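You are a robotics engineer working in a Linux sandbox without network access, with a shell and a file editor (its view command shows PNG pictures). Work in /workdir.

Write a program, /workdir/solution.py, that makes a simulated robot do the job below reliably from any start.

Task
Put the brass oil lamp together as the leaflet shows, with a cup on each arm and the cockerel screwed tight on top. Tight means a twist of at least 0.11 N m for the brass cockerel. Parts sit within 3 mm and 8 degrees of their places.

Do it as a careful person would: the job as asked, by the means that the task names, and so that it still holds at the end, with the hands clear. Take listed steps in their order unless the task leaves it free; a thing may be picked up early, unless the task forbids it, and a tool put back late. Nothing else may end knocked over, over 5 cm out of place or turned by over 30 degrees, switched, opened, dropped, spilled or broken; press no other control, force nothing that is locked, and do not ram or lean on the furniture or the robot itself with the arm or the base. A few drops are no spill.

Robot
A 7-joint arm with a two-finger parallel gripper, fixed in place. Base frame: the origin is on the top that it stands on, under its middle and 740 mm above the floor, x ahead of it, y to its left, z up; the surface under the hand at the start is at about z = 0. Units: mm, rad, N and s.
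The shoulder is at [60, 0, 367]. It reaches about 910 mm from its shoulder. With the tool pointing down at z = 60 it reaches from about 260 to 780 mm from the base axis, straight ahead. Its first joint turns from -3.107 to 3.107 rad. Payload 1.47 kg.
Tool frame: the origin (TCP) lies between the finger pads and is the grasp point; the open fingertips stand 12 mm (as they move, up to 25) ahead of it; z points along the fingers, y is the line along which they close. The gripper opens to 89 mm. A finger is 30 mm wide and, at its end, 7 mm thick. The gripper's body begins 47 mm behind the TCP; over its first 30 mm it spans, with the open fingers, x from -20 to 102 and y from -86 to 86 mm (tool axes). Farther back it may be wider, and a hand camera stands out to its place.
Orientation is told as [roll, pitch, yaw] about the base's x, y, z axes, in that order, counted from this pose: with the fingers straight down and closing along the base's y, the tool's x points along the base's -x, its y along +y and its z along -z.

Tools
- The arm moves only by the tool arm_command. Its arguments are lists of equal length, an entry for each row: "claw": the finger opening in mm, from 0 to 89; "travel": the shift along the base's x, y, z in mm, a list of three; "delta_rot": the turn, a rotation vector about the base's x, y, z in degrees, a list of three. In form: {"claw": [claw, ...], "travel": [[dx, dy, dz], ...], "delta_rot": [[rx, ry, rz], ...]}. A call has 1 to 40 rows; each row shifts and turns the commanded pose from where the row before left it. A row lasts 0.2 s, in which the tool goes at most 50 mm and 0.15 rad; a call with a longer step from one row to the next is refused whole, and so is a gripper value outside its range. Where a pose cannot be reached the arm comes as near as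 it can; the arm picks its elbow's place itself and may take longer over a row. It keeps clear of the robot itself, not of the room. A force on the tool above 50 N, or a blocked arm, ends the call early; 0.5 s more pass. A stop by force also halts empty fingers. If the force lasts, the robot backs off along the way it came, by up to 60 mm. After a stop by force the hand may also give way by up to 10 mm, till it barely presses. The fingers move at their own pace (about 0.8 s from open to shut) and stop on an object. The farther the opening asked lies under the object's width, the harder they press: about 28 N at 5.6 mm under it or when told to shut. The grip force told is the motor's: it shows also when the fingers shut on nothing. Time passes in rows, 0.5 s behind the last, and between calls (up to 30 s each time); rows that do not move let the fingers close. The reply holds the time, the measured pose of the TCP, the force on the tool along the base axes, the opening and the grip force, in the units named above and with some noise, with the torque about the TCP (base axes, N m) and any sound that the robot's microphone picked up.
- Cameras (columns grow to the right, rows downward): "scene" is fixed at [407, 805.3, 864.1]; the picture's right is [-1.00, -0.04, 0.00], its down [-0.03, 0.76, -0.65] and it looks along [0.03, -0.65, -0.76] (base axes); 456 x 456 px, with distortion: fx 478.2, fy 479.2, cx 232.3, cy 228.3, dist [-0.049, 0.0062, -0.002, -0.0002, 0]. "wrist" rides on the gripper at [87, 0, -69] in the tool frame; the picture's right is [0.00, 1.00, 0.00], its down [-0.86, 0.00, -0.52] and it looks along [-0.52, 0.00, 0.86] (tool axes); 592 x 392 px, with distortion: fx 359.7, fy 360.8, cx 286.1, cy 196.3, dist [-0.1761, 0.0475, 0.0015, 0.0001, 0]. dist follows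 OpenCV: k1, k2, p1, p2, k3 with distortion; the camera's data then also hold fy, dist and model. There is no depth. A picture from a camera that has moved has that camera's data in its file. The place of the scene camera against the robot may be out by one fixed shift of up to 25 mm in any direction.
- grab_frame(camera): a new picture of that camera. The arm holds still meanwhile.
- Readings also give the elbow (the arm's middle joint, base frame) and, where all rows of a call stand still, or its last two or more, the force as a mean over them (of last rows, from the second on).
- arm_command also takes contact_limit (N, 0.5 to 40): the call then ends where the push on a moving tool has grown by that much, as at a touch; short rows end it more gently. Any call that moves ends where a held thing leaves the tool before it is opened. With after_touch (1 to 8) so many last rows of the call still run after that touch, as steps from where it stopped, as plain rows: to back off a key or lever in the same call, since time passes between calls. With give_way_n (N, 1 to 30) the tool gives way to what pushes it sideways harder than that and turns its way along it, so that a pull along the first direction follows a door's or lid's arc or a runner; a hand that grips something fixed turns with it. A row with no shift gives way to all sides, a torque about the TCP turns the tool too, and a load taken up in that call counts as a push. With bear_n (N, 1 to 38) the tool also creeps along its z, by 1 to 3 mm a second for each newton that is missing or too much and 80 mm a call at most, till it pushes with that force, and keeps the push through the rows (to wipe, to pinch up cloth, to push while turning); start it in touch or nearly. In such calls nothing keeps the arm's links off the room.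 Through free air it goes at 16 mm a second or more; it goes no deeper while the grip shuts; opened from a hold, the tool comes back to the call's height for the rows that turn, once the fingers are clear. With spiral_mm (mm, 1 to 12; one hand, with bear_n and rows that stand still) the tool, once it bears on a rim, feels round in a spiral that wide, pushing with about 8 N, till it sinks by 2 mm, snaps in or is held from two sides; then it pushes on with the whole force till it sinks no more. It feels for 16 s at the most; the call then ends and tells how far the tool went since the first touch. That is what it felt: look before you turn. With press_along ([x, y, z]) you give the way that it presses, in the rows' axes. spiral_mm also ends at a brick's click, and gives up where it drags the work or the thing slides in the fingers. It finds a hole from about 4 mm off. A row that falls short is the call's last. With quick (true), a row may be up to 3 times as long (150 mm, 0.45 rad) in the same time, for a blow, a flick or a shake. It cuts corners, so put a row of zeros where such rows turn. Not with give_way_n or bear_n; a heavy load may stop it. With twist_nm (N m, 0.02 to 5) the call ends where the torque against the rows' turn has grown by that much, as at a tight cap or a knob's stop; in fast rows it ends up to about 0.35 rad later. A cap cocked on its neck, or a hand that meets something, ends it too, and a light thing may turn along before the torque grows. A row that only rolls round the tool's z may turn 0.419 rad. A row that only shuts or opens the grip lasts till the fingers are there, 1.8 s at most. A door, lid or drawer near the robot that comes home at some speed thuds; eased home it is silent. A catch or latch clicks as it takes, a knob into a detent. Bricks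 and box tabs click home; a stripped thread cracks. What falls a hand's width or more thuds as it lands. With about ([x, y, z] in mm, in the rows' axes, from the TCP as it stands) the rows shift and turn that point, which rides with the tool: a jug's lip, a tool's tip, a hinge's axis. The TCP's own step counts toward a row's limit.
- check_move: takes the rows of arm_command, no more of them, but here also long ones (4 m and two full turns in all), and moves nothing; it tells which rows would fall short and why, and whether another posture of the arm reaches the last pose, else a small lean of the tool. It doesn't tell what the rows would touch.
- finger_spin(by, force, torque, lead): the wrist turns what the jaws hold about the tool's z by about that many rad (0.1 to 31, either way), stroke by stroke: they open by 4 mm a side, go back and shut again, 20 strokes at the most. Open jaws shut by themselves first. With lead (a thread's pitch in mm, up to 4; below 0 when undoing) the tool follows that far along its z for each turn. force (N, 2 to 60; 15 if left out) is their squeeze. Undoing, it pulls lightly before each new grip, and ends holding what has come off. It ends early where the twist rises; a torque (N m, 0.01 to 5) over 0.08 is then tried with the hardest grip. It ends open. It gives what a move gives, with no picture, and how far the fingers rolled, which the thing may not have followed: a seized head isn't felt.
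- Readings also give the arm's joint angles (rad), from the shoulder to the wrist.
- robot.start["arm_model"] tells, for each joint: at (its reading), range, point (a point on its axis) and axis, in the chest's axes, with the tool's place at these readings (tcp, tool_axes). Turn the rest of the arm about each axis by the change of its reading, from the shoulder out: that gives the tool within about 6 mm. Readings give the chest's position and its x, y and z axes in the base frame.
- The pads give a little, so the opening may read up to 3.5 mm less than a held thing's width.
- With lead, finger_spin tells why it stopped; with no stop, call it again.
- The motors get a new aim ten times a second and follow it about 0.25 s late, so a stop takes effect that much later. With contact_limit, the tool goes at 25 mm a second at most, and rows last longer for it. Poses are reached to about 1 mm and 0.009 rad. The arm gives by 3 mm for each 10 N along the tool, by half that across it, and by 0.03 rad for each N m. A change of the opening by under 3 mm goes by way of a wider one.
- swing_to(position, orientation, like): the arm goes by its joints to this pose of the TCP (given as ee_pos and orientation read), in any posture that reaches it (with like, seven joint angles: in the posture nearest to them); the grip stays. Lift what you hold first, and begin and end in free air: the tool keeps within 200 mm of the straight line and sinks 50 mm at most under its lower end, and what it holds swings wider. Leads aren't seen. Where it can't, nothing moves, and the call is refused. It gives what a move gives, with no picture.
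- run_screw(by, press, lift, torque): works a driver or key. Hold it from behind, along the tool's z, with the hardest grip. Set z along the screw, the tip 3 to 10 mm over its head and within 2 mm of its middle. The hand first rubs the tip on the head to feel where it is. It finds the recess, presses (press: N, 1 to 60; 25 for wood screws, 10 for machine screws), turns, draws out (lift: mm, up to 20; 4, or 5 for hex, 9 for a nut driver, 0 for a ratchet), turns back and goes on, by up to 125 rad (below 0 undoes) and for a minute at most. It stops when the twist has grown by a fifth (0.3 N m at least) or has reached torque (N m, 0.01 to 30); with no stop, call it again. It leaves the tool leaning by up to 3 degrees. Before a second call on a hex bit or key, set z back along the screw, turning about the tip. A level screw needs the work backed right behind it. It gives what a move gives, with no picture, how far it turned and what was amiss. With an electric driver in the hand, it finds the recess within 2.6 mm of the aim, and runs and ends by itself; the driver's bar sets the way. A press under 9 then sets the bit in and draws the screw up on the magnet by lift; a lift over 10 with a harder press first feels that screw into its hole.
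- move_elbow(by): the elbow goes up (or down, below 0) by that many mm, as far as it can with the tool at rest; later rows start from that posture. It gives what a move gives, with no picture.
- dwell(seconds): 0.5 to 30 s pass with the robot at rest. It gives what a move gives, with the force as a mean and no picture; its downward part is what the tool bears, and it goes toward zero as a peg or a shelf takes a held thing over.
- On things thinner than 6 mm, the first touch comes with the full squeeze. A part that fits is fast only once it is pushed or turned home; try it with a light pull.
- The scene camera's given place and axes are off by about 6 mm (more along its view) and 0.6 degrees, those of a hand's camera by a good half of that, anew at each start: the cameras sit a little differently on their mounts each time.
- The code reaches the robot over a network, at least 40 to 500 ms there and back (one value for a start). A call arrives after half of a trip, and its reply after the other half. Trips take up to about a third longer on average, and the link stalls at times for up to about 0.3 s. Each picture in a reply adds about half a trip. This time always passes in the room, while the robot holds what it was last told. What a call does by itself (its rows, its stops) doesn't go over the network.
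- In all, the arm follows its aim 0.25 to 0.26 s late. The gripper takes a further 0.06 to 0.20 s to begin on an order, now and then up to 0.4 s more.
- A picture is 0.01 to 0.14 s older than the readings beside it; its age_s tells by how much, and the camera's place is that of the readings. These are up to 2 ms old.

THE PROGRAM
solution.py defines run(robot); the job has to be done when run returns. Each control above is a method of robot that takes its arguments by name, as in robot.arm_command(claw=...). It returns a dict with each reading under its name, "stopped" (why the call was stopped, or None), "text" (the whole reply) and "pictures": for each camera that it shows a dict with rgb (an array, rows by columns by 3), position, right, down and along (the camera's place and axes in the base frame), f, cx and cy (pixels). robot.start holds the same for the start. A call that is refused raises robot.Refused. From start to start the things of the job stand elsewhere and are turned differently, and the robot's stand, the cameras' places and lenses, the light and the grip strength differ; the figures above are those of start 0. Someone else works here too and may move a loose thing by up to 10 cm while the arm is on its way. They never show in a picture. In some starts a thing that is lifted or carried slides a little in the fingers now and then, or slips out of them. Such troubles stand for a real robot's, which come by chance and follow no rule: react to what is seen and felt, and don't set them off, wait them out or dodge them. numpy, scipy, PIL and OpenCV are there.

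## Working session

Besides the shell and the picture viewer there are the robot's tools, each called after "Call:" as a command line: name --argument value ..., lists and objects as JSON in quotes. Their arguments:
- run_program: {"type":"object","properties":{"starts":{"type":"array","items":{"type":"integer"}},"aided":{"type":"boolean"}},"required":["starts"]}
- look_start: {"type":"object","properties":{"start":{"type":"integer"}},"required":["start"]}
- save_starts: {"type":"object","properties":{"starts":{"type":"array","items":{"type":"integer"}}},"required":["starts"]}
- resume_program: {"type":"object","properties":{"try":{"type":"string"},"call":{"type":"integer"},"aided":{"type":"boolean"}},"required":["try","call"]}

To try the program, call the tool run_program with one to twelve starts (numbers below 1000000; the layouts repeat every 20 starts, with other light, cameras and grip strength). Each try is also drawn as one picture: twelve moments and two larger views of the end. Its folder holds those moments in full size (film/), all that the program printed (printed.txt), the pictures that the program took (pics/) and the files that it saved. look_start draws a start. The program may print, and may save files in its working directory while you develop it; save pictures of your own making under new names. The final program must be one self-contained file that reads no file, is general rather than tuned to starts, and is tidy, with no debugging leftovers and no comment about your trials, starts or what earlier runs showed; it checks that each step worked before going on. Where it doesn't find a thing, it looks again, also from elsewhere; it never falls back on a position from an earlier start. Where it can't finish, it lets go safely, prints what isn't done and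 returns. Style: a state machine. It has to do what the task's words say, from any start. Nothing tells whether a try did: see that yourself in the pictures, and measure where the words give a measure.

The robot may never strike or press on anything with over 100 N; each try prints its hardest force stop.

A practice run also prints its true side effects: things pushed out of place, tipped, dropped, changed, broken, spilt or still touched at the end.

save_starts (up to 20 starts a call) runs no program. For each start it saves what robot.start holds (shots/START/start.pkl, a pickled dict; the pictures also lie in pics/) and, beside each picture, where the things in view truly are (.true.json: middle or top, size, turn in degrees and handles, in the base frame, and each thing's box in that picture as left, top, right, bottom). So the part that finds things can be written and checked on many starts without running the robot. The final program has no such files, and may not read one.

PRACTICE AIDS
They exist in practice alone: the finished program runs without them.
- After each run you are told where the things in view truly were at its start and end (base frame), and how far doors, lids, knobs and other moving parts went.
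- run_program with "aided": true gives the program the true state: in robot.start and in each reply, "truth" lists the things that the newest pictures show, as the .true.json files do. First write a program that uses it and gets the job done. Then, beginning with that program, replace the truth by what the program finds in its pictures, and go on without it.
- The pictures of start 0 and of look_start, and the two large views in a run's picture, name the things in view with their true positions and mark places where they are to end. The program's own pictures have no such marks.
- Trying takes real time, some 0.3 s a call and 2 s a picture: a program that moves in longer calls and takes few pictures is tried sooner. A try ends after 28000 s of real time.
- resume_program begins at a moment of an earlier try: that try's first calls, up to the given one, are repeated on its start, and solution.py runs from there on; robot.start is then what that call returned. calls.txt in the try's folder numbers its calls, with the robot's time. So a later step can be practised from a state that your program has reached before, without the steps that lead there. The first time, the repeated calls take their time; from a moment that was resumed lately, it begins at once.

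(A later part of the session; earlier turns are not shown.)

View /workdir/dev/m_scene_0.png

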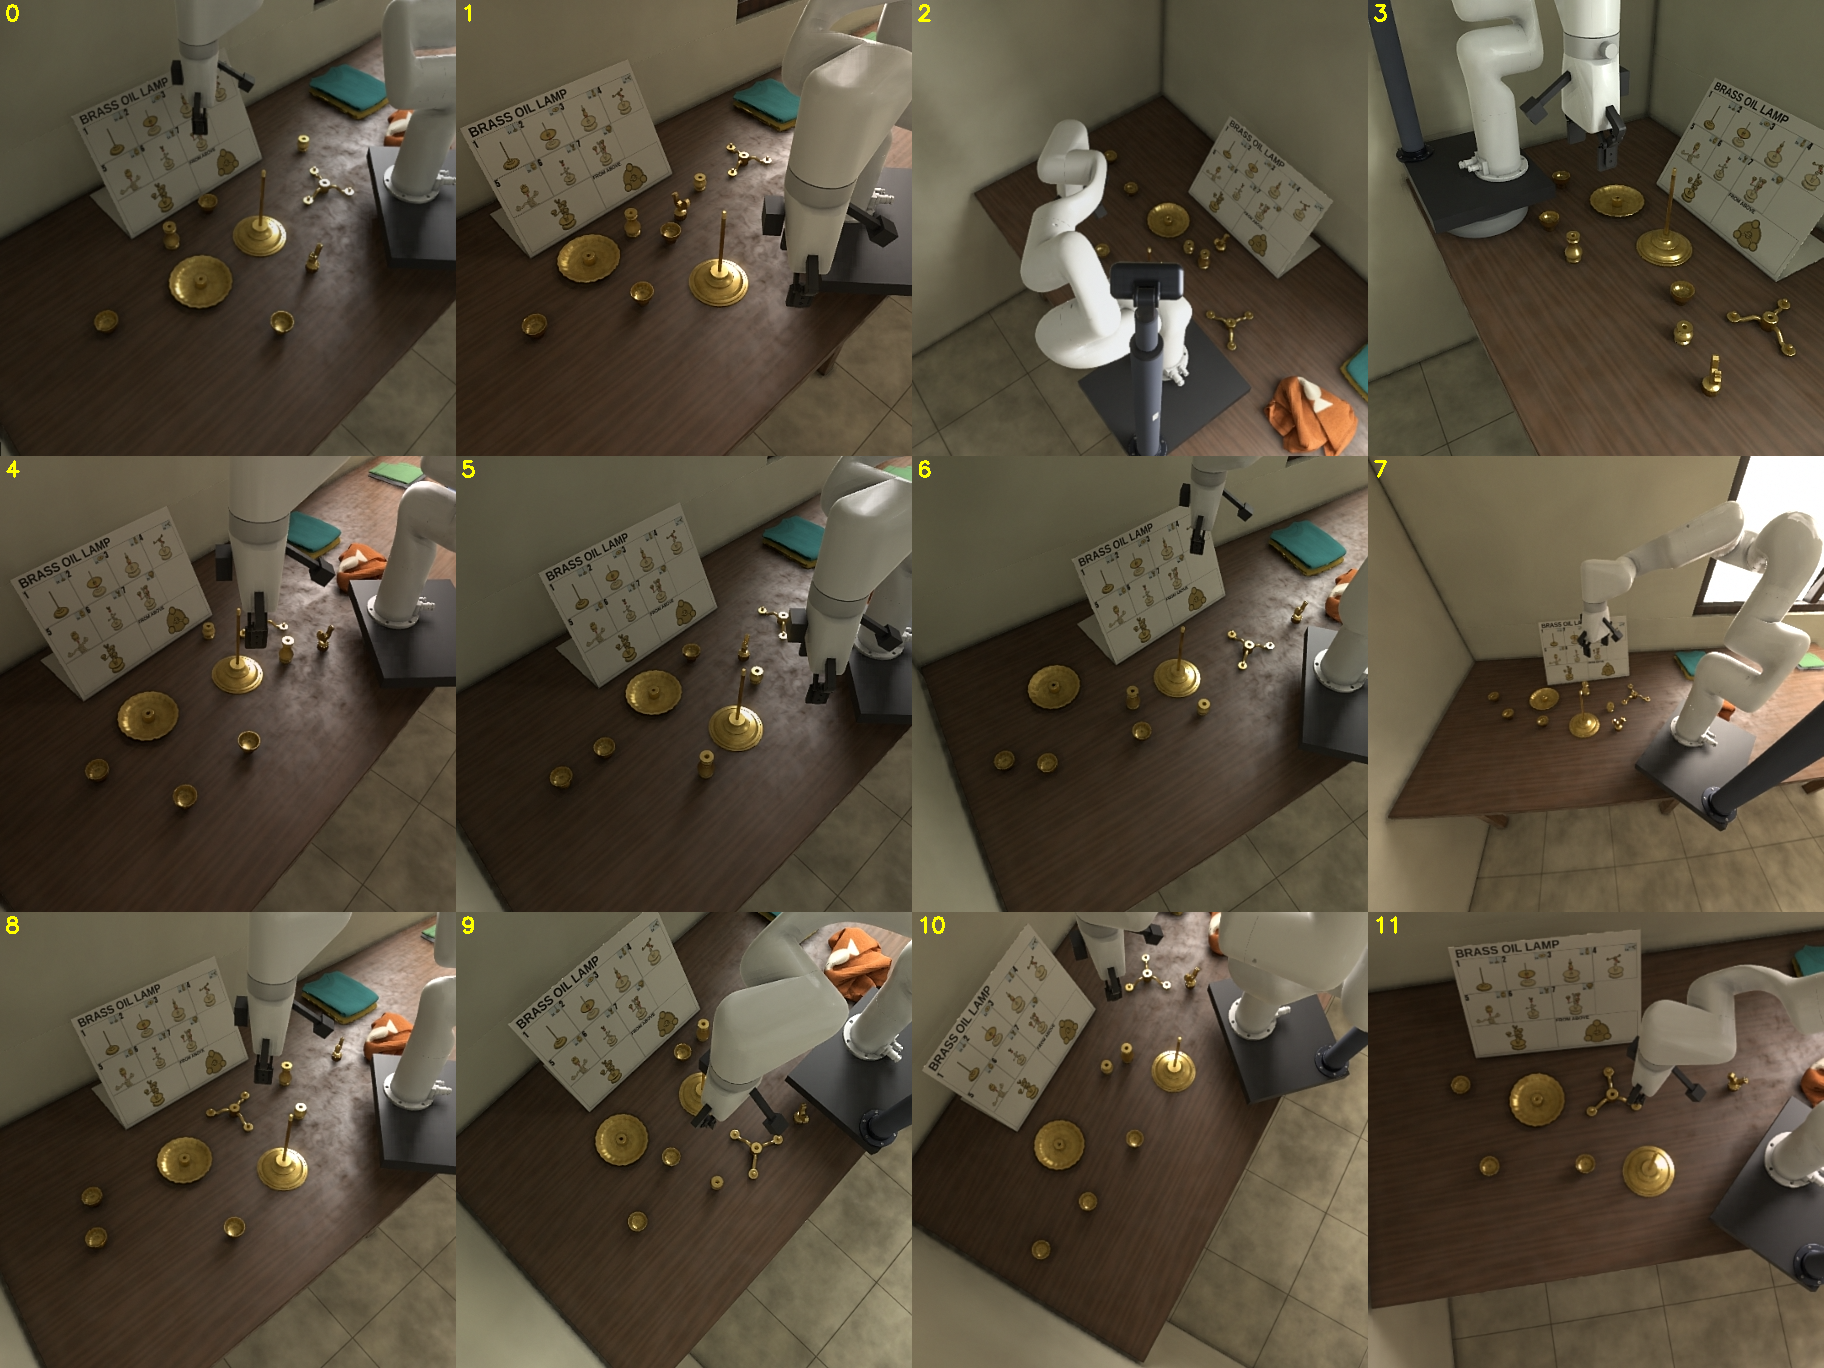

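View /workdir/dev/m_scene_12.png

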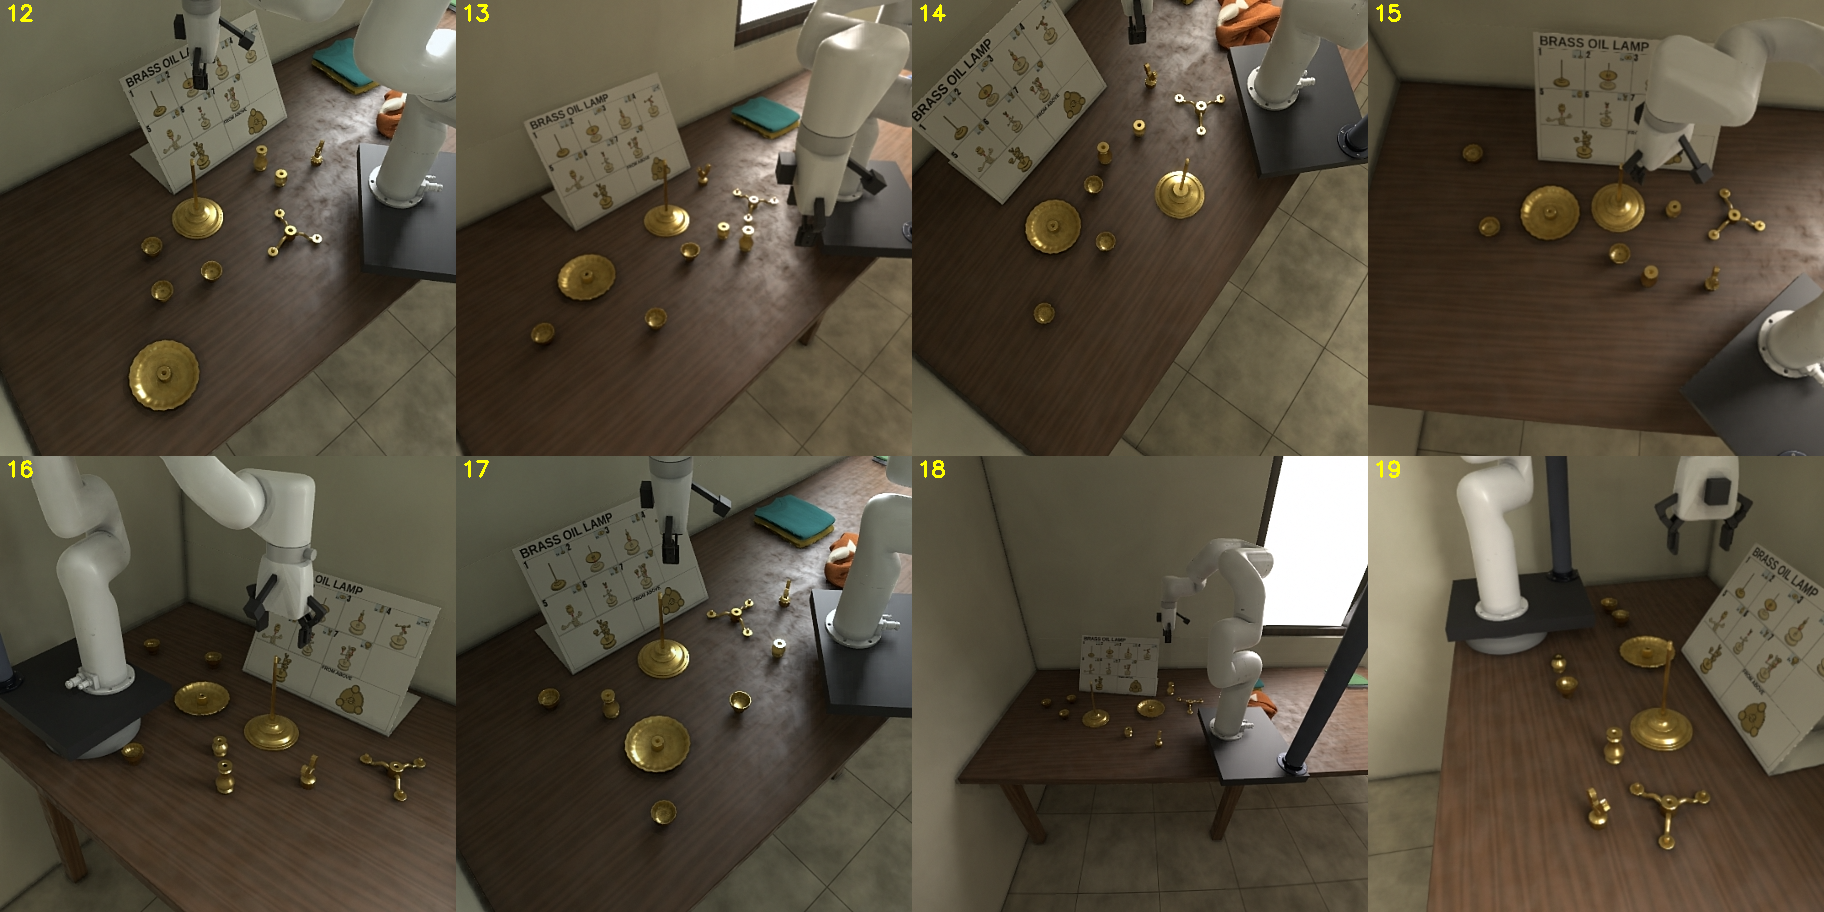

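View /workdir/dev/m_wrist_0.png

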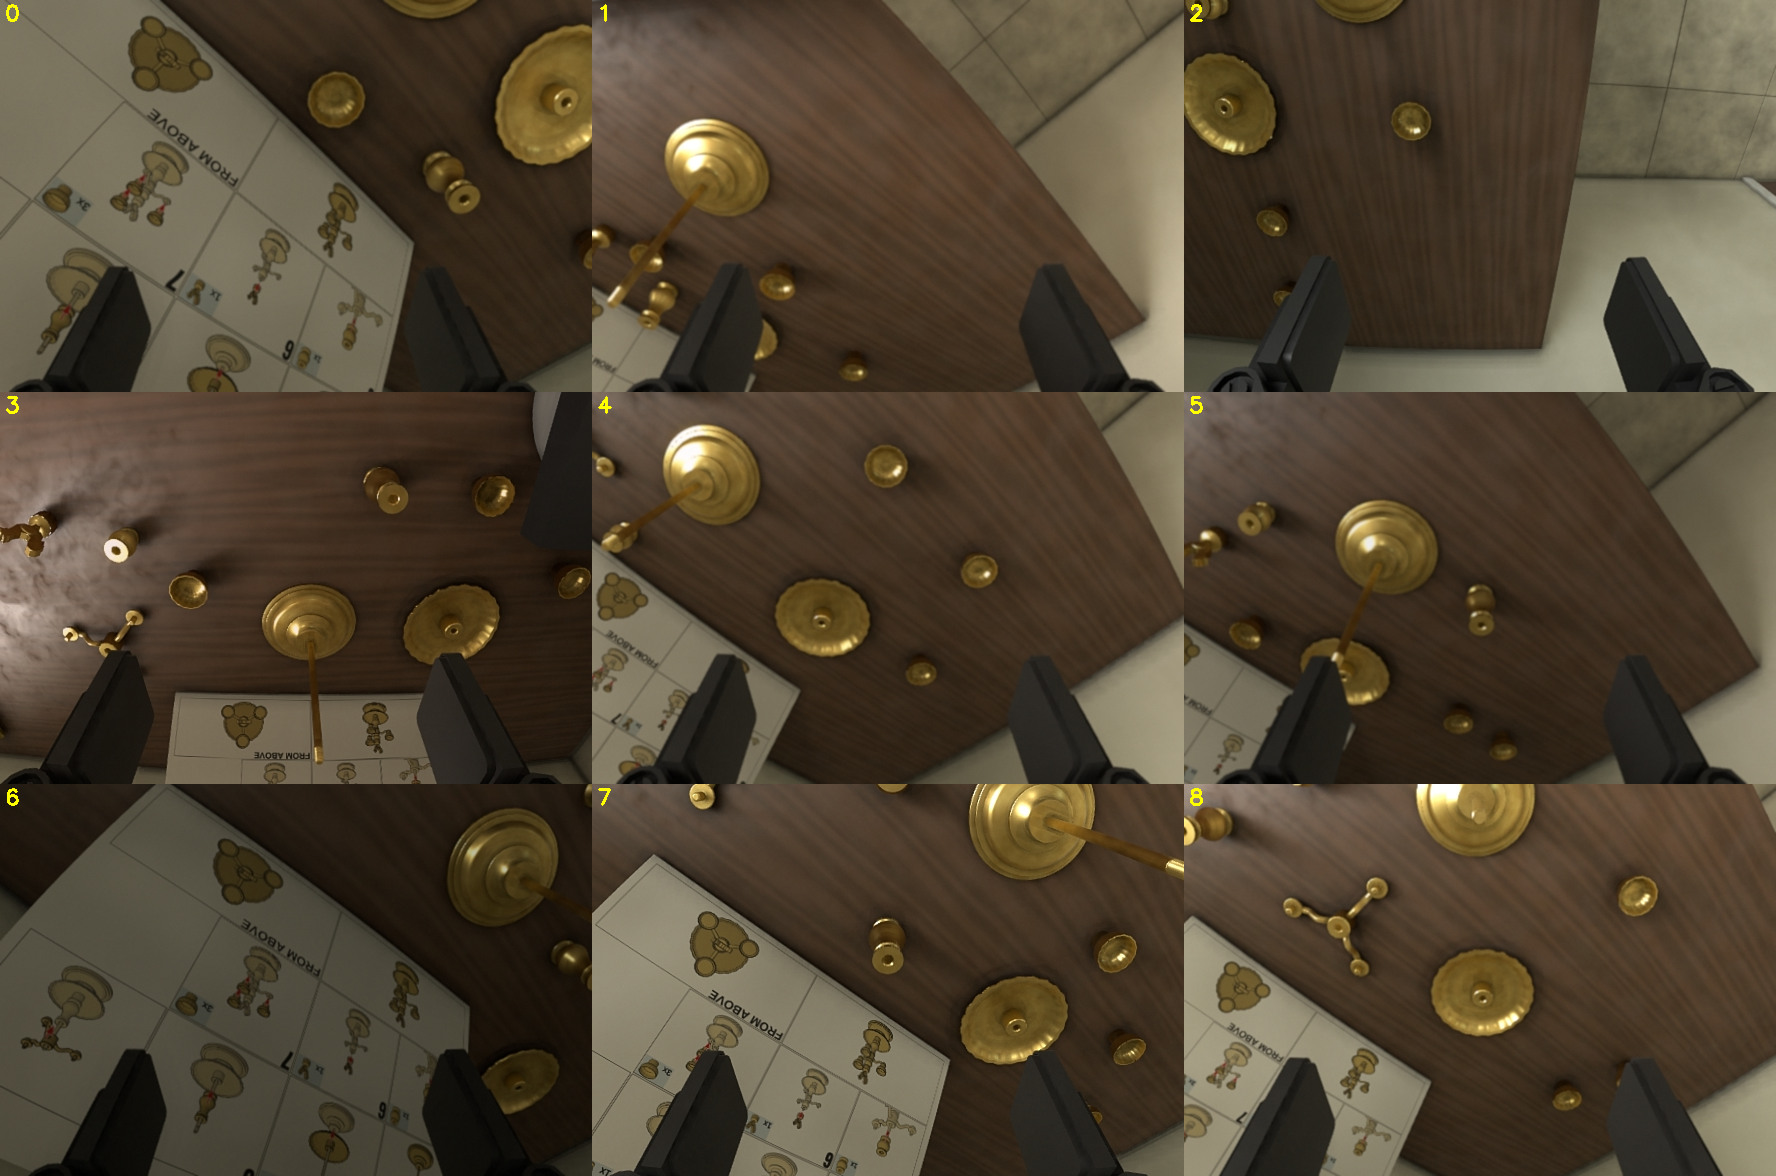

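View /workdir/dev/m_wrist_9.png

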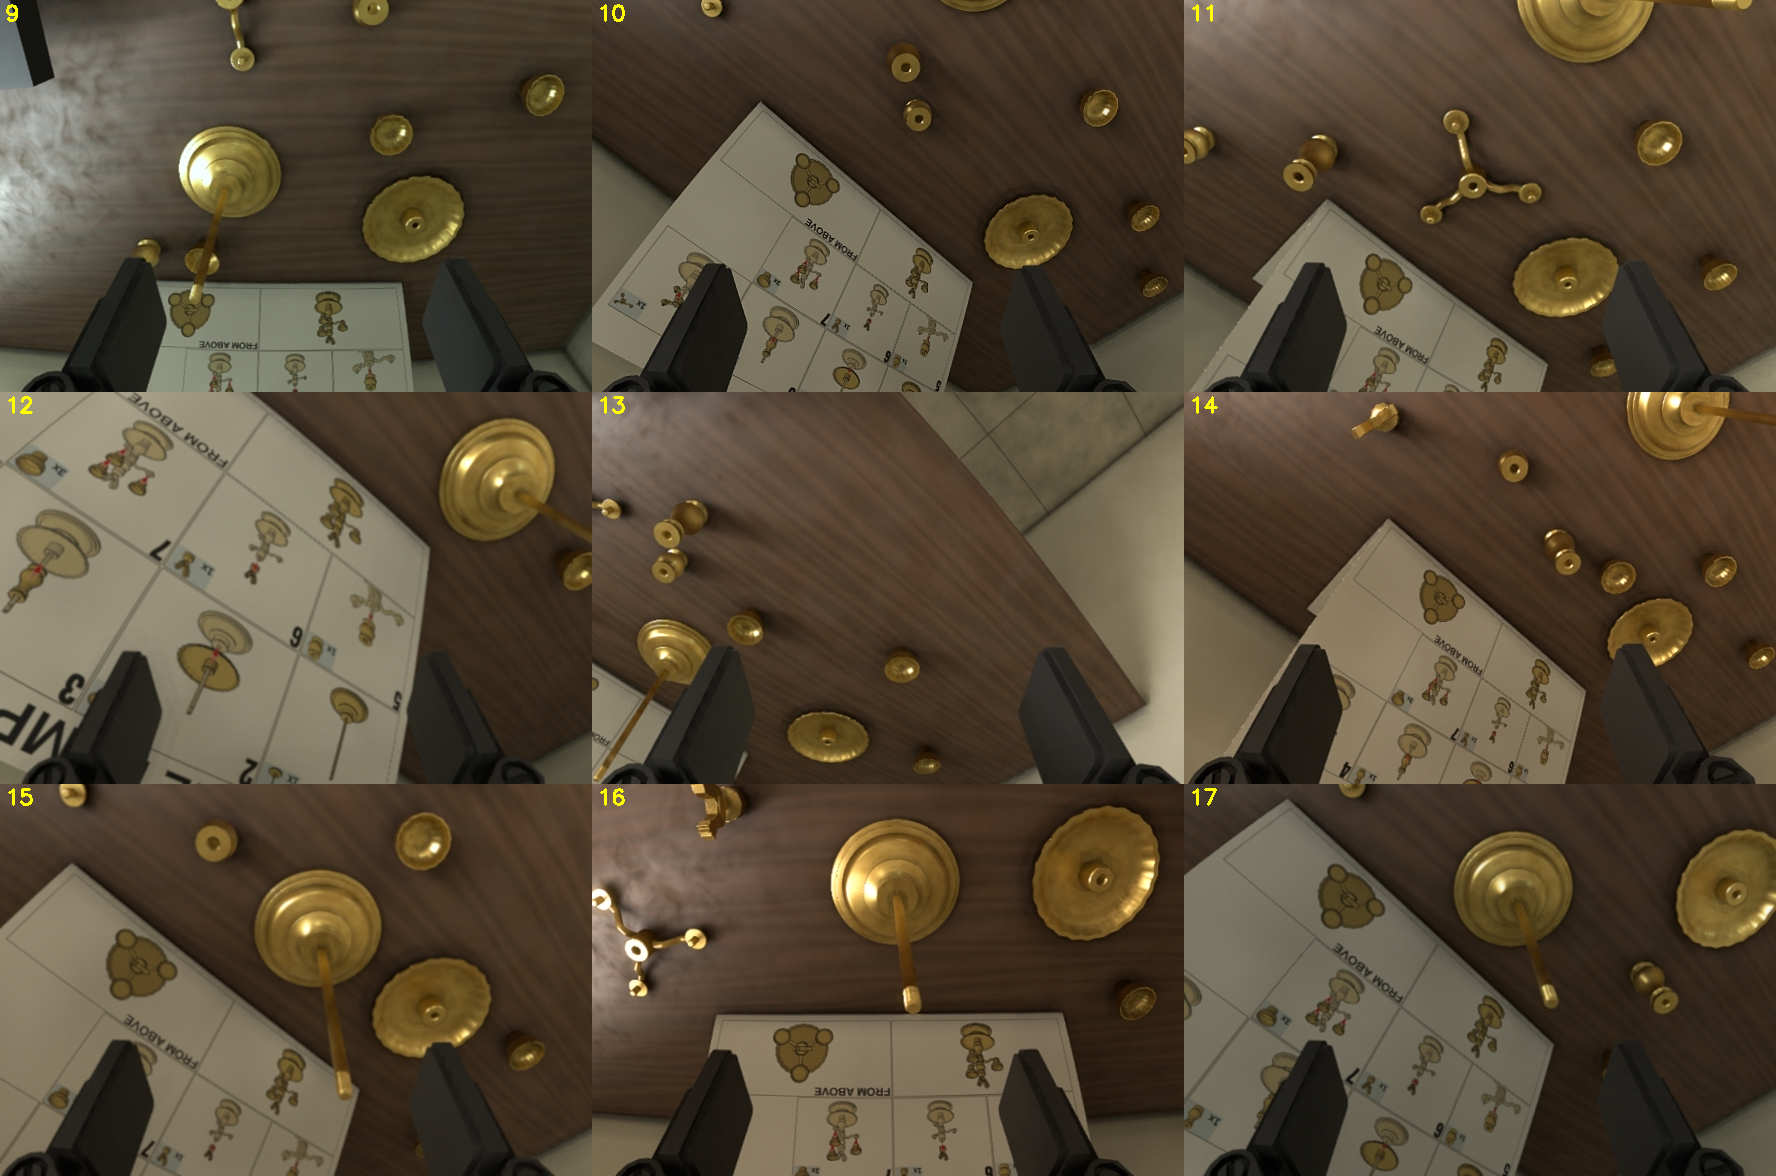

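```bash
cd /workdir; cat > dev/base.py <<'E'
import numpy as np, cv2, pickle, time
from scipy.spatial.transform import Rotation as Rot
R0=np.diag([-1.,1,-1])
def Rz(a): return Rot.from_euler('z',a).as_matrix()
def Ry(a): return Rot.from_euler('y',a).as_matrix()
def toolR(yaw,tilt=0.):
    # tilt>0: fingers point outward (along heading yaw), camera goes lower
    return Rz(yaw)@Ry(-tilt)@R0
def pose(r): return np.array(r['ee_pos'],float), Rot.from_euler('xyz',r['orientation']).as_matrix()@R0
CAMP=np.array([87.,0,-69]); CAMA=np.array([-0.5174,0,0.8557])
class Arm:
    def __init__(s,robot):
        s.rb=robot; s.r=robot.start; s.claw=89.; s.n=0; s.log=[]
    def rows(s,p,R,step=45.,rs=0.14):
        p0,Rc=pose(s.r); d=np.array(p)-p0; w=Rot.from_matrix(R@Rc.T).as_rotvec()
        n=int(max(1,np.ceil(np.linalg.norm(d)/step),np.ceil(np.linalg.norm(w)/rs)))
        return [list(d/n)]*n,[list(np.degrees(w)/n)]*n
    def go(s,p,R=None,claw=None,step=45.,**k):
        if claw is not None: s.claw=claw
        if R is None: R=pose(s.r)[1]
        t,w=s.rows(p,R,step)
        for i in range(0,len(t),40):
            s.r=s.rb.arm_command(claw=[s.claw]*len(t[i:i+40]),travel=t[i:i+40],delta_rot=w[i:i+40],**k)
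            if s.r['stopped']: print('STOP',s.r['stopped']); break
        q,Q=pose(s.r)
        print('go',np.round(p,1),'err',np.round(q-p,1),round(np.degrees(Rot.from_matrix(Q@R.T).magnitude()),2),'F',s.r['ft_force'],s.r['ft_torque'],'w',s.r['width'],'t',s.r['clock'],'q',s.r['joint angles'])
        return s.r
    def grip(s,c):
        s.claw=c
        s.r=s.rb.arm_command(claw=[c],travel=[[0,0,0]],delta_rot=[[0,0,0]])
        print('grip',c,s.r['width'],s.r['grip_force'],s.r['ft_force'],s.r['stopped'])
        return s.r
    def pic(s,cam='wrist',tag=''):
        r=s.rb.grab_frame(camera=cam)
        d=dict(r['pictures'][cam]); d['tag']=tag; d['cam']=cam
        d['reading']={k:v for k,v in s.r.items() if k not in('pictures',)}
        d['truth']=r.get('truth')
        s.log.append(d); return r
    def save(s): pickle.dump(s.log,open('log.pkl','wb'))
    def lookat(s,tgt,yaw,tilt,dist):
        R=toolR(yaw,tilt); c=np.array(tgt)-dist*(R@CAMA)
        return c-R@CAMP,R
E
cat > dev/e1.py <<'E'
def run(robot):
    a=Arm(robot)
    T={}
    print(robot.start.keys()); print(robot.start['truth'])
    p,R=pose(a.r)
    r=a.go(p+[0,0,100]); print(r.keys(), r['pictures'].keys()); print(r['text'])
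    r=a.pic(); print(r.keys()); print(r['text'])
    # leaflet
    p,R=a.lookat([600,-90,150],np.radians(-45),np.radians(15),400)
    a.go([p[0],p[1],380],R); a.go(p,R); a.pic(tag='leaf')
    p,R=a.lookat([670,-20,170],np.radians(-45),np.radians(15),260)
    a.go(p,R); a.pic(tag='leaf')
    p,R=a.lookat([530,-160,170],np.radians(-45),np.radians(15),260)
    a.go(p,R); a.pic(tag='leaf')
    a.save()
E
cat dev/base.py dev/e1.py > solution.py
```

```text
(no output)
```

Call:
run_program --starts '[0]' --aided true

```text
start 0: the program ran to its end; ended at 10 s after 9 calls; force stops 0; side effects: none; picture: runs/002_start0/film.png
truly, at the start (base frame, mm): lamp foot middle [400.0, 88.0, 102.0], turned 104.0 degrees; drip pan middle [523.0, 231.0, 11.0], turned 47.0 degrees; tall column middle [601.0, 126.0, 33.0], turned 163.0 degrees; three-armed branch middle [251.0, -61.0, 13.0], turned -41.0 degrees; oil cup middle [697.0, 349.0, 17.0], turned 46.0 degrees; oil cup middle [527.0, 13.0, 17.0], turned -149.0 degrees; oil cup middle [353.0, 331.0, 17.0], turned 155.0 degrees; round bead middle [287.0, -232.0, 18.0], turned -165.0 degrees; brass cockerel middle [282.0, 173.0, 34.0], turned 57.0 degrees; leaflet middle [614.0, -100.0, 133.0], turned -135.0 degrees
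truly, at the end (base frame, mm): lamp foot middle [400.0, 88.0, 102.0], turned 104.0 degrees; drip pan middle [523.0, 231.0, 11.0], turned 47.0 degrees; tall column middle [601.0, 126.0, 33.0], turned 163.0 degrees; three-armed branch middle [251.0, -61.0, 13.0], turned -41.0 degrees; oil cup middle [697.0, 349.0, 17.0], turned 46.0 degrees; oil cup middle [527.0, 13.0, 17.0], turned -149.0 degrees; oil cup middle [353.0, 331.0, 17.0], turned 155.0 degrees; round bead middle [287.0, -232.0, 18.0], turned -165.0 degrees; brass cockerel middle [282.0, 173.0, 34.0], turned 57.0 degrees; leaflet middle [614.0, -100.0, 133.0], turned -135.0 degrees
tilt': 0, 'foot_top_z': [0.0, 66.0]}, {'name': 'three-armed branch', 'centre': [251.0, -61.0, 13.0], 'size': [135.0, 120.0, 27.0], 'yaw': -41.0, 'tilt': 0, 'foot_top_z': [-1.0, 26.0]}, {'name': 'oil cup', 'centre': [697.0, 349.0, 17.0], 'size': [46.0, 46.0, 34.0], 'yaw': 46.0, 'tilt': 0, 'foot_top_z': [0.0, 34.0]}, {'name': 'oil cup', 'centre': [527.0, 13.0, 17.0], 'size': [46.0, 46.0, 34.0], 'yaw': -149.0, 'tilt': 0, 'foot_top_z': [0.0, 34.0]}, {'name': 'oil cup', 'centre': [353.0, 331.0, 17.0], 'size': [46.0, 46.0, 34.0], 'yaw': 155.0, 'tilt': 0, 'foot_top_z': [0.0, 34.0]}, {'name': 'round bead', 'centre': [287.0, -232.0, 18.0], 'size': [32.0, 30.0, 36.0], 'yaw': -165.0, 'tilt': 0, 'foot_top_z': [0.0, 36.0]}, {'name': 'brass cockerel', 'centre': [282.0, 173.0, 34.0], 'size': [51.0, 29.0, 68.0], 'yaw': 57.0, 'tilt': 0, 'foot_top_z': [0.0, 68.0]}, {'name': 'leaflet', 'centre': [614.0, -100.0, 133.0], 'size': [420.0, 193.0, 265.0], 'yaw': -135.0, 'tilt': 0, 'foot_top_z': [0.0, 265.0]}]
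go [533.2 -30.9 347.9] err [-1.8  0.2  2.3] 0.11 F [-0.7, 0.4, 0.7] [0.01, -0.01, 0.0] w 88.9 t 2.0 q [-1.466, 0.71, 1.742, 1.932, -0.71, 1.405, -2.67]
dict_keys(['stopped', 'text', 'clock', 'ee_pos', 'orientation', 'ft_force', 'ft_torque', 'width', 'grip_force', 'joint angles', 'elbow', "joints allow a turn about the tool's z of", 'chest position', 'chest axes', 'truth', 'pictures']) dict_keys([])
clock: 2.0
ee_pos: [531.4, -30.7, 350.2]
orientation: [0.0, -0.002, 0.0]
ft_force: [-0.7, 0.4, 0.7]
ft_torque: [0.01, -0.01, 0.0]
width: 88.9
grip_force: 0.0
joint angles: [-1.466, 0.71, 1.742, 1.932, -0.71, 1.405, -2.67]
elbow: [130.8, -179.1, 595.2]
joints allow a turn about the tool's z of: [6.283, -0.524]
chest position: [-0.1, -0.0, 366.8]
chest axes: [[1.0, 0.0, 0.0], [0.0, 1.0, 0.0], [0.0, 0.0, 1.0]]
dict_keys(['stopped', 'text', 'taken', 'truth', 'pictures'])
taken
go [468.1  41.9 380. ] err [ 1.7  0.1 -1.6] 0.35 F [-0.5, 0.2, -0.2] [0.01, -0.01, 0.03] w 88.9 t 4.7 q [-1.859, 0.574, 2.271, 2.241, -0.709, 1.281, -1.674]
go [468.1  41.9 382.9] err [ 0.2 -0.2  0.2] 0.47 F [-0.3, 0.7, 0.0] [-0.03, 0.01, -0.01] w 88.9 t 5.5 q [-1.862, 0.574, 2.283, 2.232, -0.71, 1.3, -1.665]
go [609.5  40.5 306. ] err [-0.8  0.7 -2.3] 0.27 F [-0.2, 0.3, -0.3] [0.0, 0.01, 0.03] w 88.9 t 8.1 q [-0.89, 0.412, 1.175, 1.902, -0.707, 1.044, -1.773]
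go [469.5 -99.5 306. ] err [-0.5  1.8  2.6] 0.26 F [0.0, 0.2, 0.2] [-0.01, -0.01, -0.03] w 88.9 t 10.1 q [-2.14, 0.604, 2.096, 2.4, -0.836, 1.037, -1.932]
```

```bash
cd /workdir; ls -R runs/002_start0 | head -40; cat runs/002_start0/calls.txt | cut -c1-200; cat > dev/show.py <<'E'
import sys,pickle,cv2,numpy as np
L=pickle.load(open(sys.argv[1]+'/log.pkl','rb'))
idx=eval(sys.argv[2]); nc=int(sys.argv[3]); sc=float(sys.argv[4]) if len(sys.argv)>4 else 1
g=float(sys.argv[5]) if len(sys.argv)>5 else 0.7
crop=eval(sys.argv[6]) if len(sys.argv)>6 else None
ims=[]
for i in idx:
    im=L[i]['rgb'][:,:,::-1]
    if L[i]['cam']=='wrist': im=im[::-1,::-1]
    if crop: im=im[crop[1]:crop[3],crop[0]:crop[2]]
    im=(255*(im/255.)**g).astype(np.uint8)
    im=cv2.resize(im,None,fx=sc,fy=sc,interpolation=cv2.INTER_CUBIC if sc>1 else cv2.INTER_AREA)
    cv2.putText(im,f"{i} {L[i]['tag']}",(5,15),0,0.5,(0,255,255),1)
    ims.append(im)
h=max(i.shape[0] for i in ims); w=max(i.shape[1] for i in ims)
ims=[cv2.copyMakeBorder(i,0,h-i.shape[0],0,w-i.shape[1],0) for i in ims]
while len(ims)%nc: ims.append(np.zeros_like(ims[0]))
cv2.imwrite('/workdir/dev/v.png',np.vstack([np.hstack(ims[j:j+nc]) for j in range(0,len(ims),nc)]))
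E
python3 dev/show.py runs/002_start0 [2,3] 2 1.5 0.6
```

```text
runs/002_start0:
calls.txt
film
film.png
log.pkl
pics
printed.txt
solution.py

runs/002_start0/film:
00_0s.png
01_0s.png
02_0s.png
03_6s.png
04_6s.png
05_6s.png
06_6s.png
07_6s.png
08_6s.png
09_10s.png
10_10s.png
11_10s.png

runs/002_start0/pics:
000_scene.json
000_scene.png
000_wrist.json
000_wrist.png
002_wrist.json
002_wrist.png
006_wrist.json
006_wrist.png
008_wrist.json
008_wrist.png
010_wrist.json
010_wrist.png
1 2.0 s arm_command
2 2.1 s grab_frame
3 4.7 s arm_command
4 5.5 s arm_command
5 5.6 s grab_frame
6 8.1 s arm_command
7 8.2 s grab_frame
8 10.1 s arm_command
9 10.1 s grab_frame
```

View /workdir/dev/v.png

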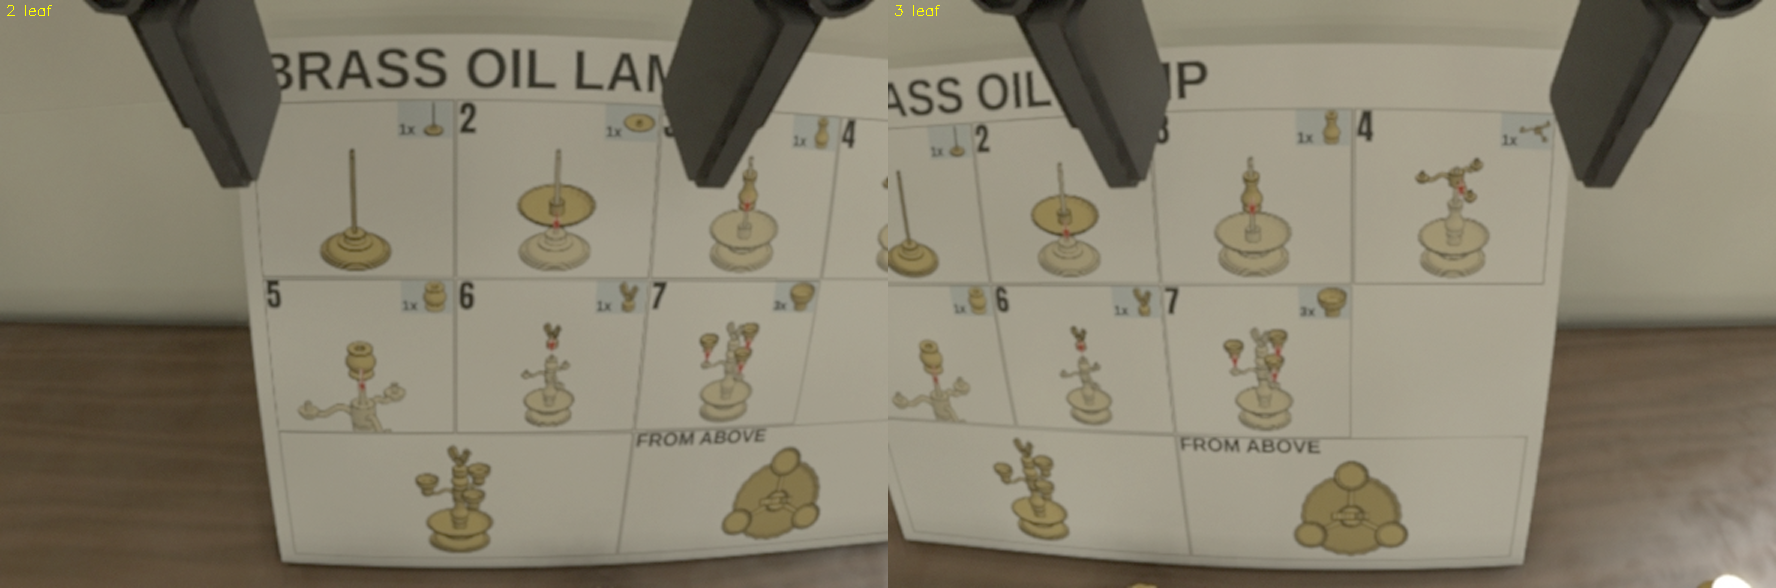

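```bash
cd /workdir; cat > dev/e2.py <<'E'
def run(robot):
    a=Arm(robot); D=np.radians
    p,R=pose(a.r); a.go([p[0],p[1],400])
    sc=robot.start['pictures']['scene']
    P=sc['position']+420*sc['along']+130*sc['down']
    z=sc['down']/np.linalg.norm(sc['down']); y=sc['right']; x=np.cross(y,z); R=Rot.from_matrix(np.c_[x,y,z]).as_matrix()
    a.go([450,300,450],toolR(D(45)))
    a.go(P,R); a.go(P,R); a.pic('scene','front')
    a.grip(30); a.pic('scene','front30'); a.pic('wrist','w30')
    a.grip(0); a.pic('scene','front0'); a.pic('wrist','w0')
    a.grip(30)
    R2=R@Rz(D(90)); a.go(P,R2); a.go(P,R2); a.pic('scene','side30')
    a.grip(89); a.pic('scene','side89')
    a.go([450,300,450],toolR(D(45)))
    def look(t,yaw,tilt,d,tag):
        p,R=a.lookat(t,D(yaw),D(tilt),d)
        q,Q=pose(a.r)
        a.go([q[0],q[1],max(q[2],330)]); a.go([p[0],p[1],max(p[2],330)],R); a.go(p,R); a.go(p,R); a.pic(tag=tag)
    look([353,331,17],70,35,170,'cup')
    look([353,331,17],70,-31,150,'cup')
    look([523,231,11],-20,35,190,'pan')
    look([523,231,11],20,-31,190,'pan')
    look([601,126,33],-60,40,190,'col')
    look([400,88,102],-90,35,330,'foot')
    look([400,88,20],-110,35,220,'foot')
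    look([400,88,200],0,40,170,'tip')
    look([287,-232,18],-45,35,160,'bead')
    look([251,-61,13],-70,35,200,'branch')
    look([251,-61,13],0,-31,200,'branch')
    look([282,173,34],147,35,170,'cock')
    look([282,173,34],57,-31,170,'cock')
    a.save()
E
cat dev/base.py dev/e2.py > solution.py
```

```text
(no output)
```

Call:
run_program --starts '[0]'

```text
start 0: the program ran to its end; ended at 107 s after 83 calls; force stops 0; side effects: none; picture: runs/003_start0/film.png
truly, at the start (base frame, mm): lamp foot middle [400.0, 88.0, 102.0], turned 104.0 degrees; drip pan middle [523.0, 231.0, 11.0], turned 47.0 degrees; tall column middle [601.0, 126.0, 33.0], turned 163.0 degrees; three-armed branch middle [251.0, -61.0, 13.0], turned -41.0 degrees; oil cup middle [697.0, 349.0, 17.0], turned 46.0 degrees; oil cup middle [527.0, 13.0, 17.0], turned -149.0 degrees; oil cup middle [353.0, 331.0, 17.0], turned 155.0 degrees; round bead middle [287.0, -232.0, 18.0], turned -165.0 degrees; brass cockerel middle [282.0, 173.0, 34.0], turned 57.0 degrees; leaflet middle [614.0, -100.0, 133.0], turned -135.0 degrees
truly, at the end (base frame, mm): lamp foot middle [400.0, 88.0, 102.0], turned 104.0 degrees; drip pan middle [523.0, 231.0, 11.0], turned 47.0 degrees; tall column middle [601.0, 126.0, 33.0], turned 163.0 degrees; three-armed branch middle [251.0, -61.0, 13.0], turned -41.0 degrees; oil cup middle [697.0, 349.0, 17.0], turned 46.0 degrees; oil cup middle [527.0, 13.0, 17.0], turned -149.0 degrees; oil cup middle [353.0, 331.0, 17.0], turned 155.0 degrees; round bead middle [287.0, -232.0, 18.0], turned -165.0 degrees; brass cockerel middle [282.0, 173.0, 34.0], turned 57.0 degrees; leaflet middle [614.0, -100.0, 133.0],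 turned -135.0 degrees
. ] err [-0.6  0.3  0.6] 0.15 F [-1.3, -0.5, 0.1] [0.01, 0.02, 0.01] w 88.5 t 81.8 q [0.154, -1.702, -0.742, 2.991, -1.206, 1.393, -2.321]
go [226.3   6.7 330. ] err [-3.8  2.2  0.2] 0.22 F [0.0, -1.0, 0.3] [0.03, 0.01, 0.0] w 88.5 t 84.3 q [0.04, -1.442, 0.651, 2.918, 0.047, 1.51, -1.744]
go [226.3   6.7  87.2] err [ -0.7  -1.4 168.5] 0.22 F [-0.8, -0.5, 0.4] [-0.01, 0.03, 0.04] w 88.5 t 85.6 q [0.349, -1.246, 0.576, 3.103, -0.059, 1.342, -1.384]
go [226.3   6.7  87.2] err [-0.7 -3.3 83.2] 0.24 F [0.8, 0.3, -0.7] [0.0, -0.02, 0.03] w 88.5 t 88.0 q [1.497, -1.073, -0.93, 3.135, -1.164, 1.642, -0.375]
go [225.6   3.4 330. ] err [  1.   -0.8 -31.9] 0.37 F [-0.1, -0.2, -0.7] [0.05, 0.02, -0.01] w 88.5 t 89.5 q [1.552, -1.281, -0.49, 2.901, -0.768, 2.028, -0.539]
go [289.5 -61.  330. ] err [1.2 1.4 2.8] 0.35 F [-0.2, -0.1, 0.8] [0.0, 0.03, 0.01] w 88.5 t 92.5 q [1.756, -1.738, -0.949, 2.189, -0.7, 2.45, -1.881]
go [289.5 -61.  109. ] err [ 4.6  3.  -2. ] 0.46 F [-0.1, 0.2, 0.7] [0.0, 0.0, -0.01] w 88.5 t 94.1 q [1.457, -1.676, -1.616, 2.445, -1.269, 2.007, -2.285]
go [289.5 -61.  109. ] err [-0.4 -1.7  0.4] 0.59 F [0.3, -0.2, 0.5] [0.0, 0.0, 0.01] w 88.5 t 94.9 q [1.415, -1.672, -1.607, 2.471, -1.272, 2.004, -2.293]
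go [289.1 -62.7 330. ] err [-1.5 -3.  -0.8] 0.17 F [0.1, -1.0, 1.1] [0.02, 0.0, 0.02] w 88.5 t 96.6 q [1.525, -1.44, -1.056, 2.25, -0.682, 2.232, -2.19]
go [319.4 148.7 330. ] err [-15.2 -83.5   3.5] 61.45 F [-0.3, 0.5, 0.6] [0.0, -0.01, 0.0] w 88.5 t 99.8 q [2.126, -2.021, -0.794, 2.279, -0.812, 2.32, -3.061]
go [319.4 148.7  96.1] err [-15.3 -82.7 237.6] 61.12 F [-0.8, -0.3, -0.6] [0.0, 0.0, 0.0] w 88.5 t 100.6 q [2.129, -2.018, -0.794, 2.278, -0.81, 2.32, -3.065]
go [319.4 148.7  96.1] err [-15.3 -81.4 237.4] 61.12 F [0.1, 0.8, -0.3] [-0.04, 0.02, 0.02] w 88.5 t 101.4 q [2.131, -2.016, -0.796, 2.279, -0.812, 2.318, -3.065]
go [304.1  67.3 333.5] err [0.1 0.  0. ] 0.0 F [-0.3, 0.4, 0.0] [0.04, 0.01, 0.04] w 88.5 t 102.3 q [2.131, -2.016, -0.796, 2.278, -0.812, 2.318, -3.065]
go [303.  205.3 330. ] err [-5.7  1.8 -1.7] 0.52 F [-0.3, 0.0, 0.8] [0.0, -0.01, 0.02] w 88.5 t 104.3 q [2.669, -1.304, -1.196, 1.986, -0.778, 2.215, -2.358]
go [303.  205.3 100. ] err [ 0.1 -0.8 -2.3] 0.11 F [-0.7, -0.3, -0.7] [-0.02, -0.01, 0.01] w 88.5 t 106.0 q [2.608, -1.574, -1.644, 2.189, -1.272, 1.936, -2.426]
go [303.  205.3 100. ] err [ 0.2 -0.9  1.5] 0.36 F [-0.5, 0.3, 0.0] [-0.05, 0.01, -0.04] w 88.5 t 106.8 q [2.602, -1.569, -1.635, 2.194, -1.267, 1.937, -2.424]
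```

```bash
cd /workdir; python3 dev/show.py runs/003_start0 [0,1,3,5,6] 3 1.3 0.6; head -16 runs/003_start0/printed.txt | cut -c1-170
```

```text
go [533.2 -30.9 400. ] err [-1.1 -0.8  2.5] 0.13 F [-0.5, 0.4, 0.8] [0.01, 0.01, 0.0] w 88.9 t 1.5 q [-1.461, 0.675, 1.801, 1.808, -0.656, 1.522, -2.704]
go [450 300 450] err [ 1.8  3.5 -4. ] 0.42 F [-1.7, 0.2, -0.8] [0.0, 0.01, 0.02] w 88.9 t 3.7 q [-0.595, 0.524, 1.635, 1.597, -0.525, 1.585, -2.882]
go [414.2 632.1 460.1] err [  6.8 -41.5   2.1] 7.87 F [-0.9, 0.1, 0.3] [-0.02, 0.0, -0.01] w 88.9 t 6.0 q [0.082, 1.508, 2.1, 1.477, -1.562, 1.332, -3.068]
go [414.2 632.1 460.1] err [  4.3 -39.8   0.6] 7.95 F [-0.4, 0.3, 0.8] [-0.01, 0.0, -0.04] w 88.9 t 6.8 q [0.084, 1.506, 2.093, 1.48, -1.564, 1.326, -3.06]
grip 30 29.4 0.0 [0.0, 0.6, -0.3] None
grip 0 0.0 22.5 [0.4, 0.0, 0.2] None
grip 30 30.0 0.0 [0.0, -0.3, 0.0] None
go [414.2 632.1 460.1] err [-0.4 -1.2  0.5] 0.28 F [0.7, 0.5, -0.4] [-0.02, -0.03, -0.05] w 30.0 t 14.1 q [0.169, 1.56, 2.098, 1.415, -1.616, 1.225, -1.613]
go [414.2 632.1 460.1] err [ 0.8 -0.2 -1.4] 0.31 F [0.3, 0.0, 0.1] [0.0, -0.03, 0.02] w 30.0 t 14.9 q [0.171, 1.562, 2.096, 1.41, -1.616, 1.222, -1.618]
grip 89 88.5 0.1 [0.5, 0.3, 0.5] None
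go [450 300 450] err [-0.2  2.6 -1.4] 0.58 F [0.8, 0.1, 1.0] [0.02, -0.01, -0.03] w 88.5 t 18.9 q [-0.251, 1.295, 2.203, 1.508, -1.265, 2.192, -2.48]
go [449.8 302.6 448.6] err [-0.1  0.2 -0.1] 0.28 F [0.5, -0.2, -0.7] [0.01, 0.0, 0.0] w 88.5 t 19.7 q [-0.248, 1.292, 2.201, 1.503, -1.264, 2.196, -2.48]
go [337.7 289.  330. ] err [-1.7 -3.2  3.1] 0.57 F [-0.1, 0.0, -0.4] [0.0, -0.02, 0.02] w 88.5 t 21.6 q [-0.937, 1.885, 2.101, 2.655, -1.527, 1.536, -2.716]
go [337.7 289.   79.1] err [ 0.8 -1.9 -2.1] 0.27 F [-1.2, 0.8, -0.1] [0.0, -0.02, 0.0] w 88.5 t 24.1 q [-1.131, 1.646, 1.119, 2.639, -2.265, 0.862, -2.693]
go [337.7 289.   79.1] err [ 0.6  0.2 -0.2] 0.44 F [0.2, 0.6, -0.1] [0.01, -0.01, 0.02] w 88.5 t 25.7 q [-1.121, 1.646, 1.129, 2.635, -2.246, 0.866, -2.691]
go [338.3 289.2 330. ] err [-5.   4.2  0.2] 0.11 F [0.6, 0.4, -0.8] [-0.02, 0.01, 0.05] w 88.5 t 27.6 q [-1.1, 1.513, 2.03, 2.651, -1.365, 1.166, -2.731]
```

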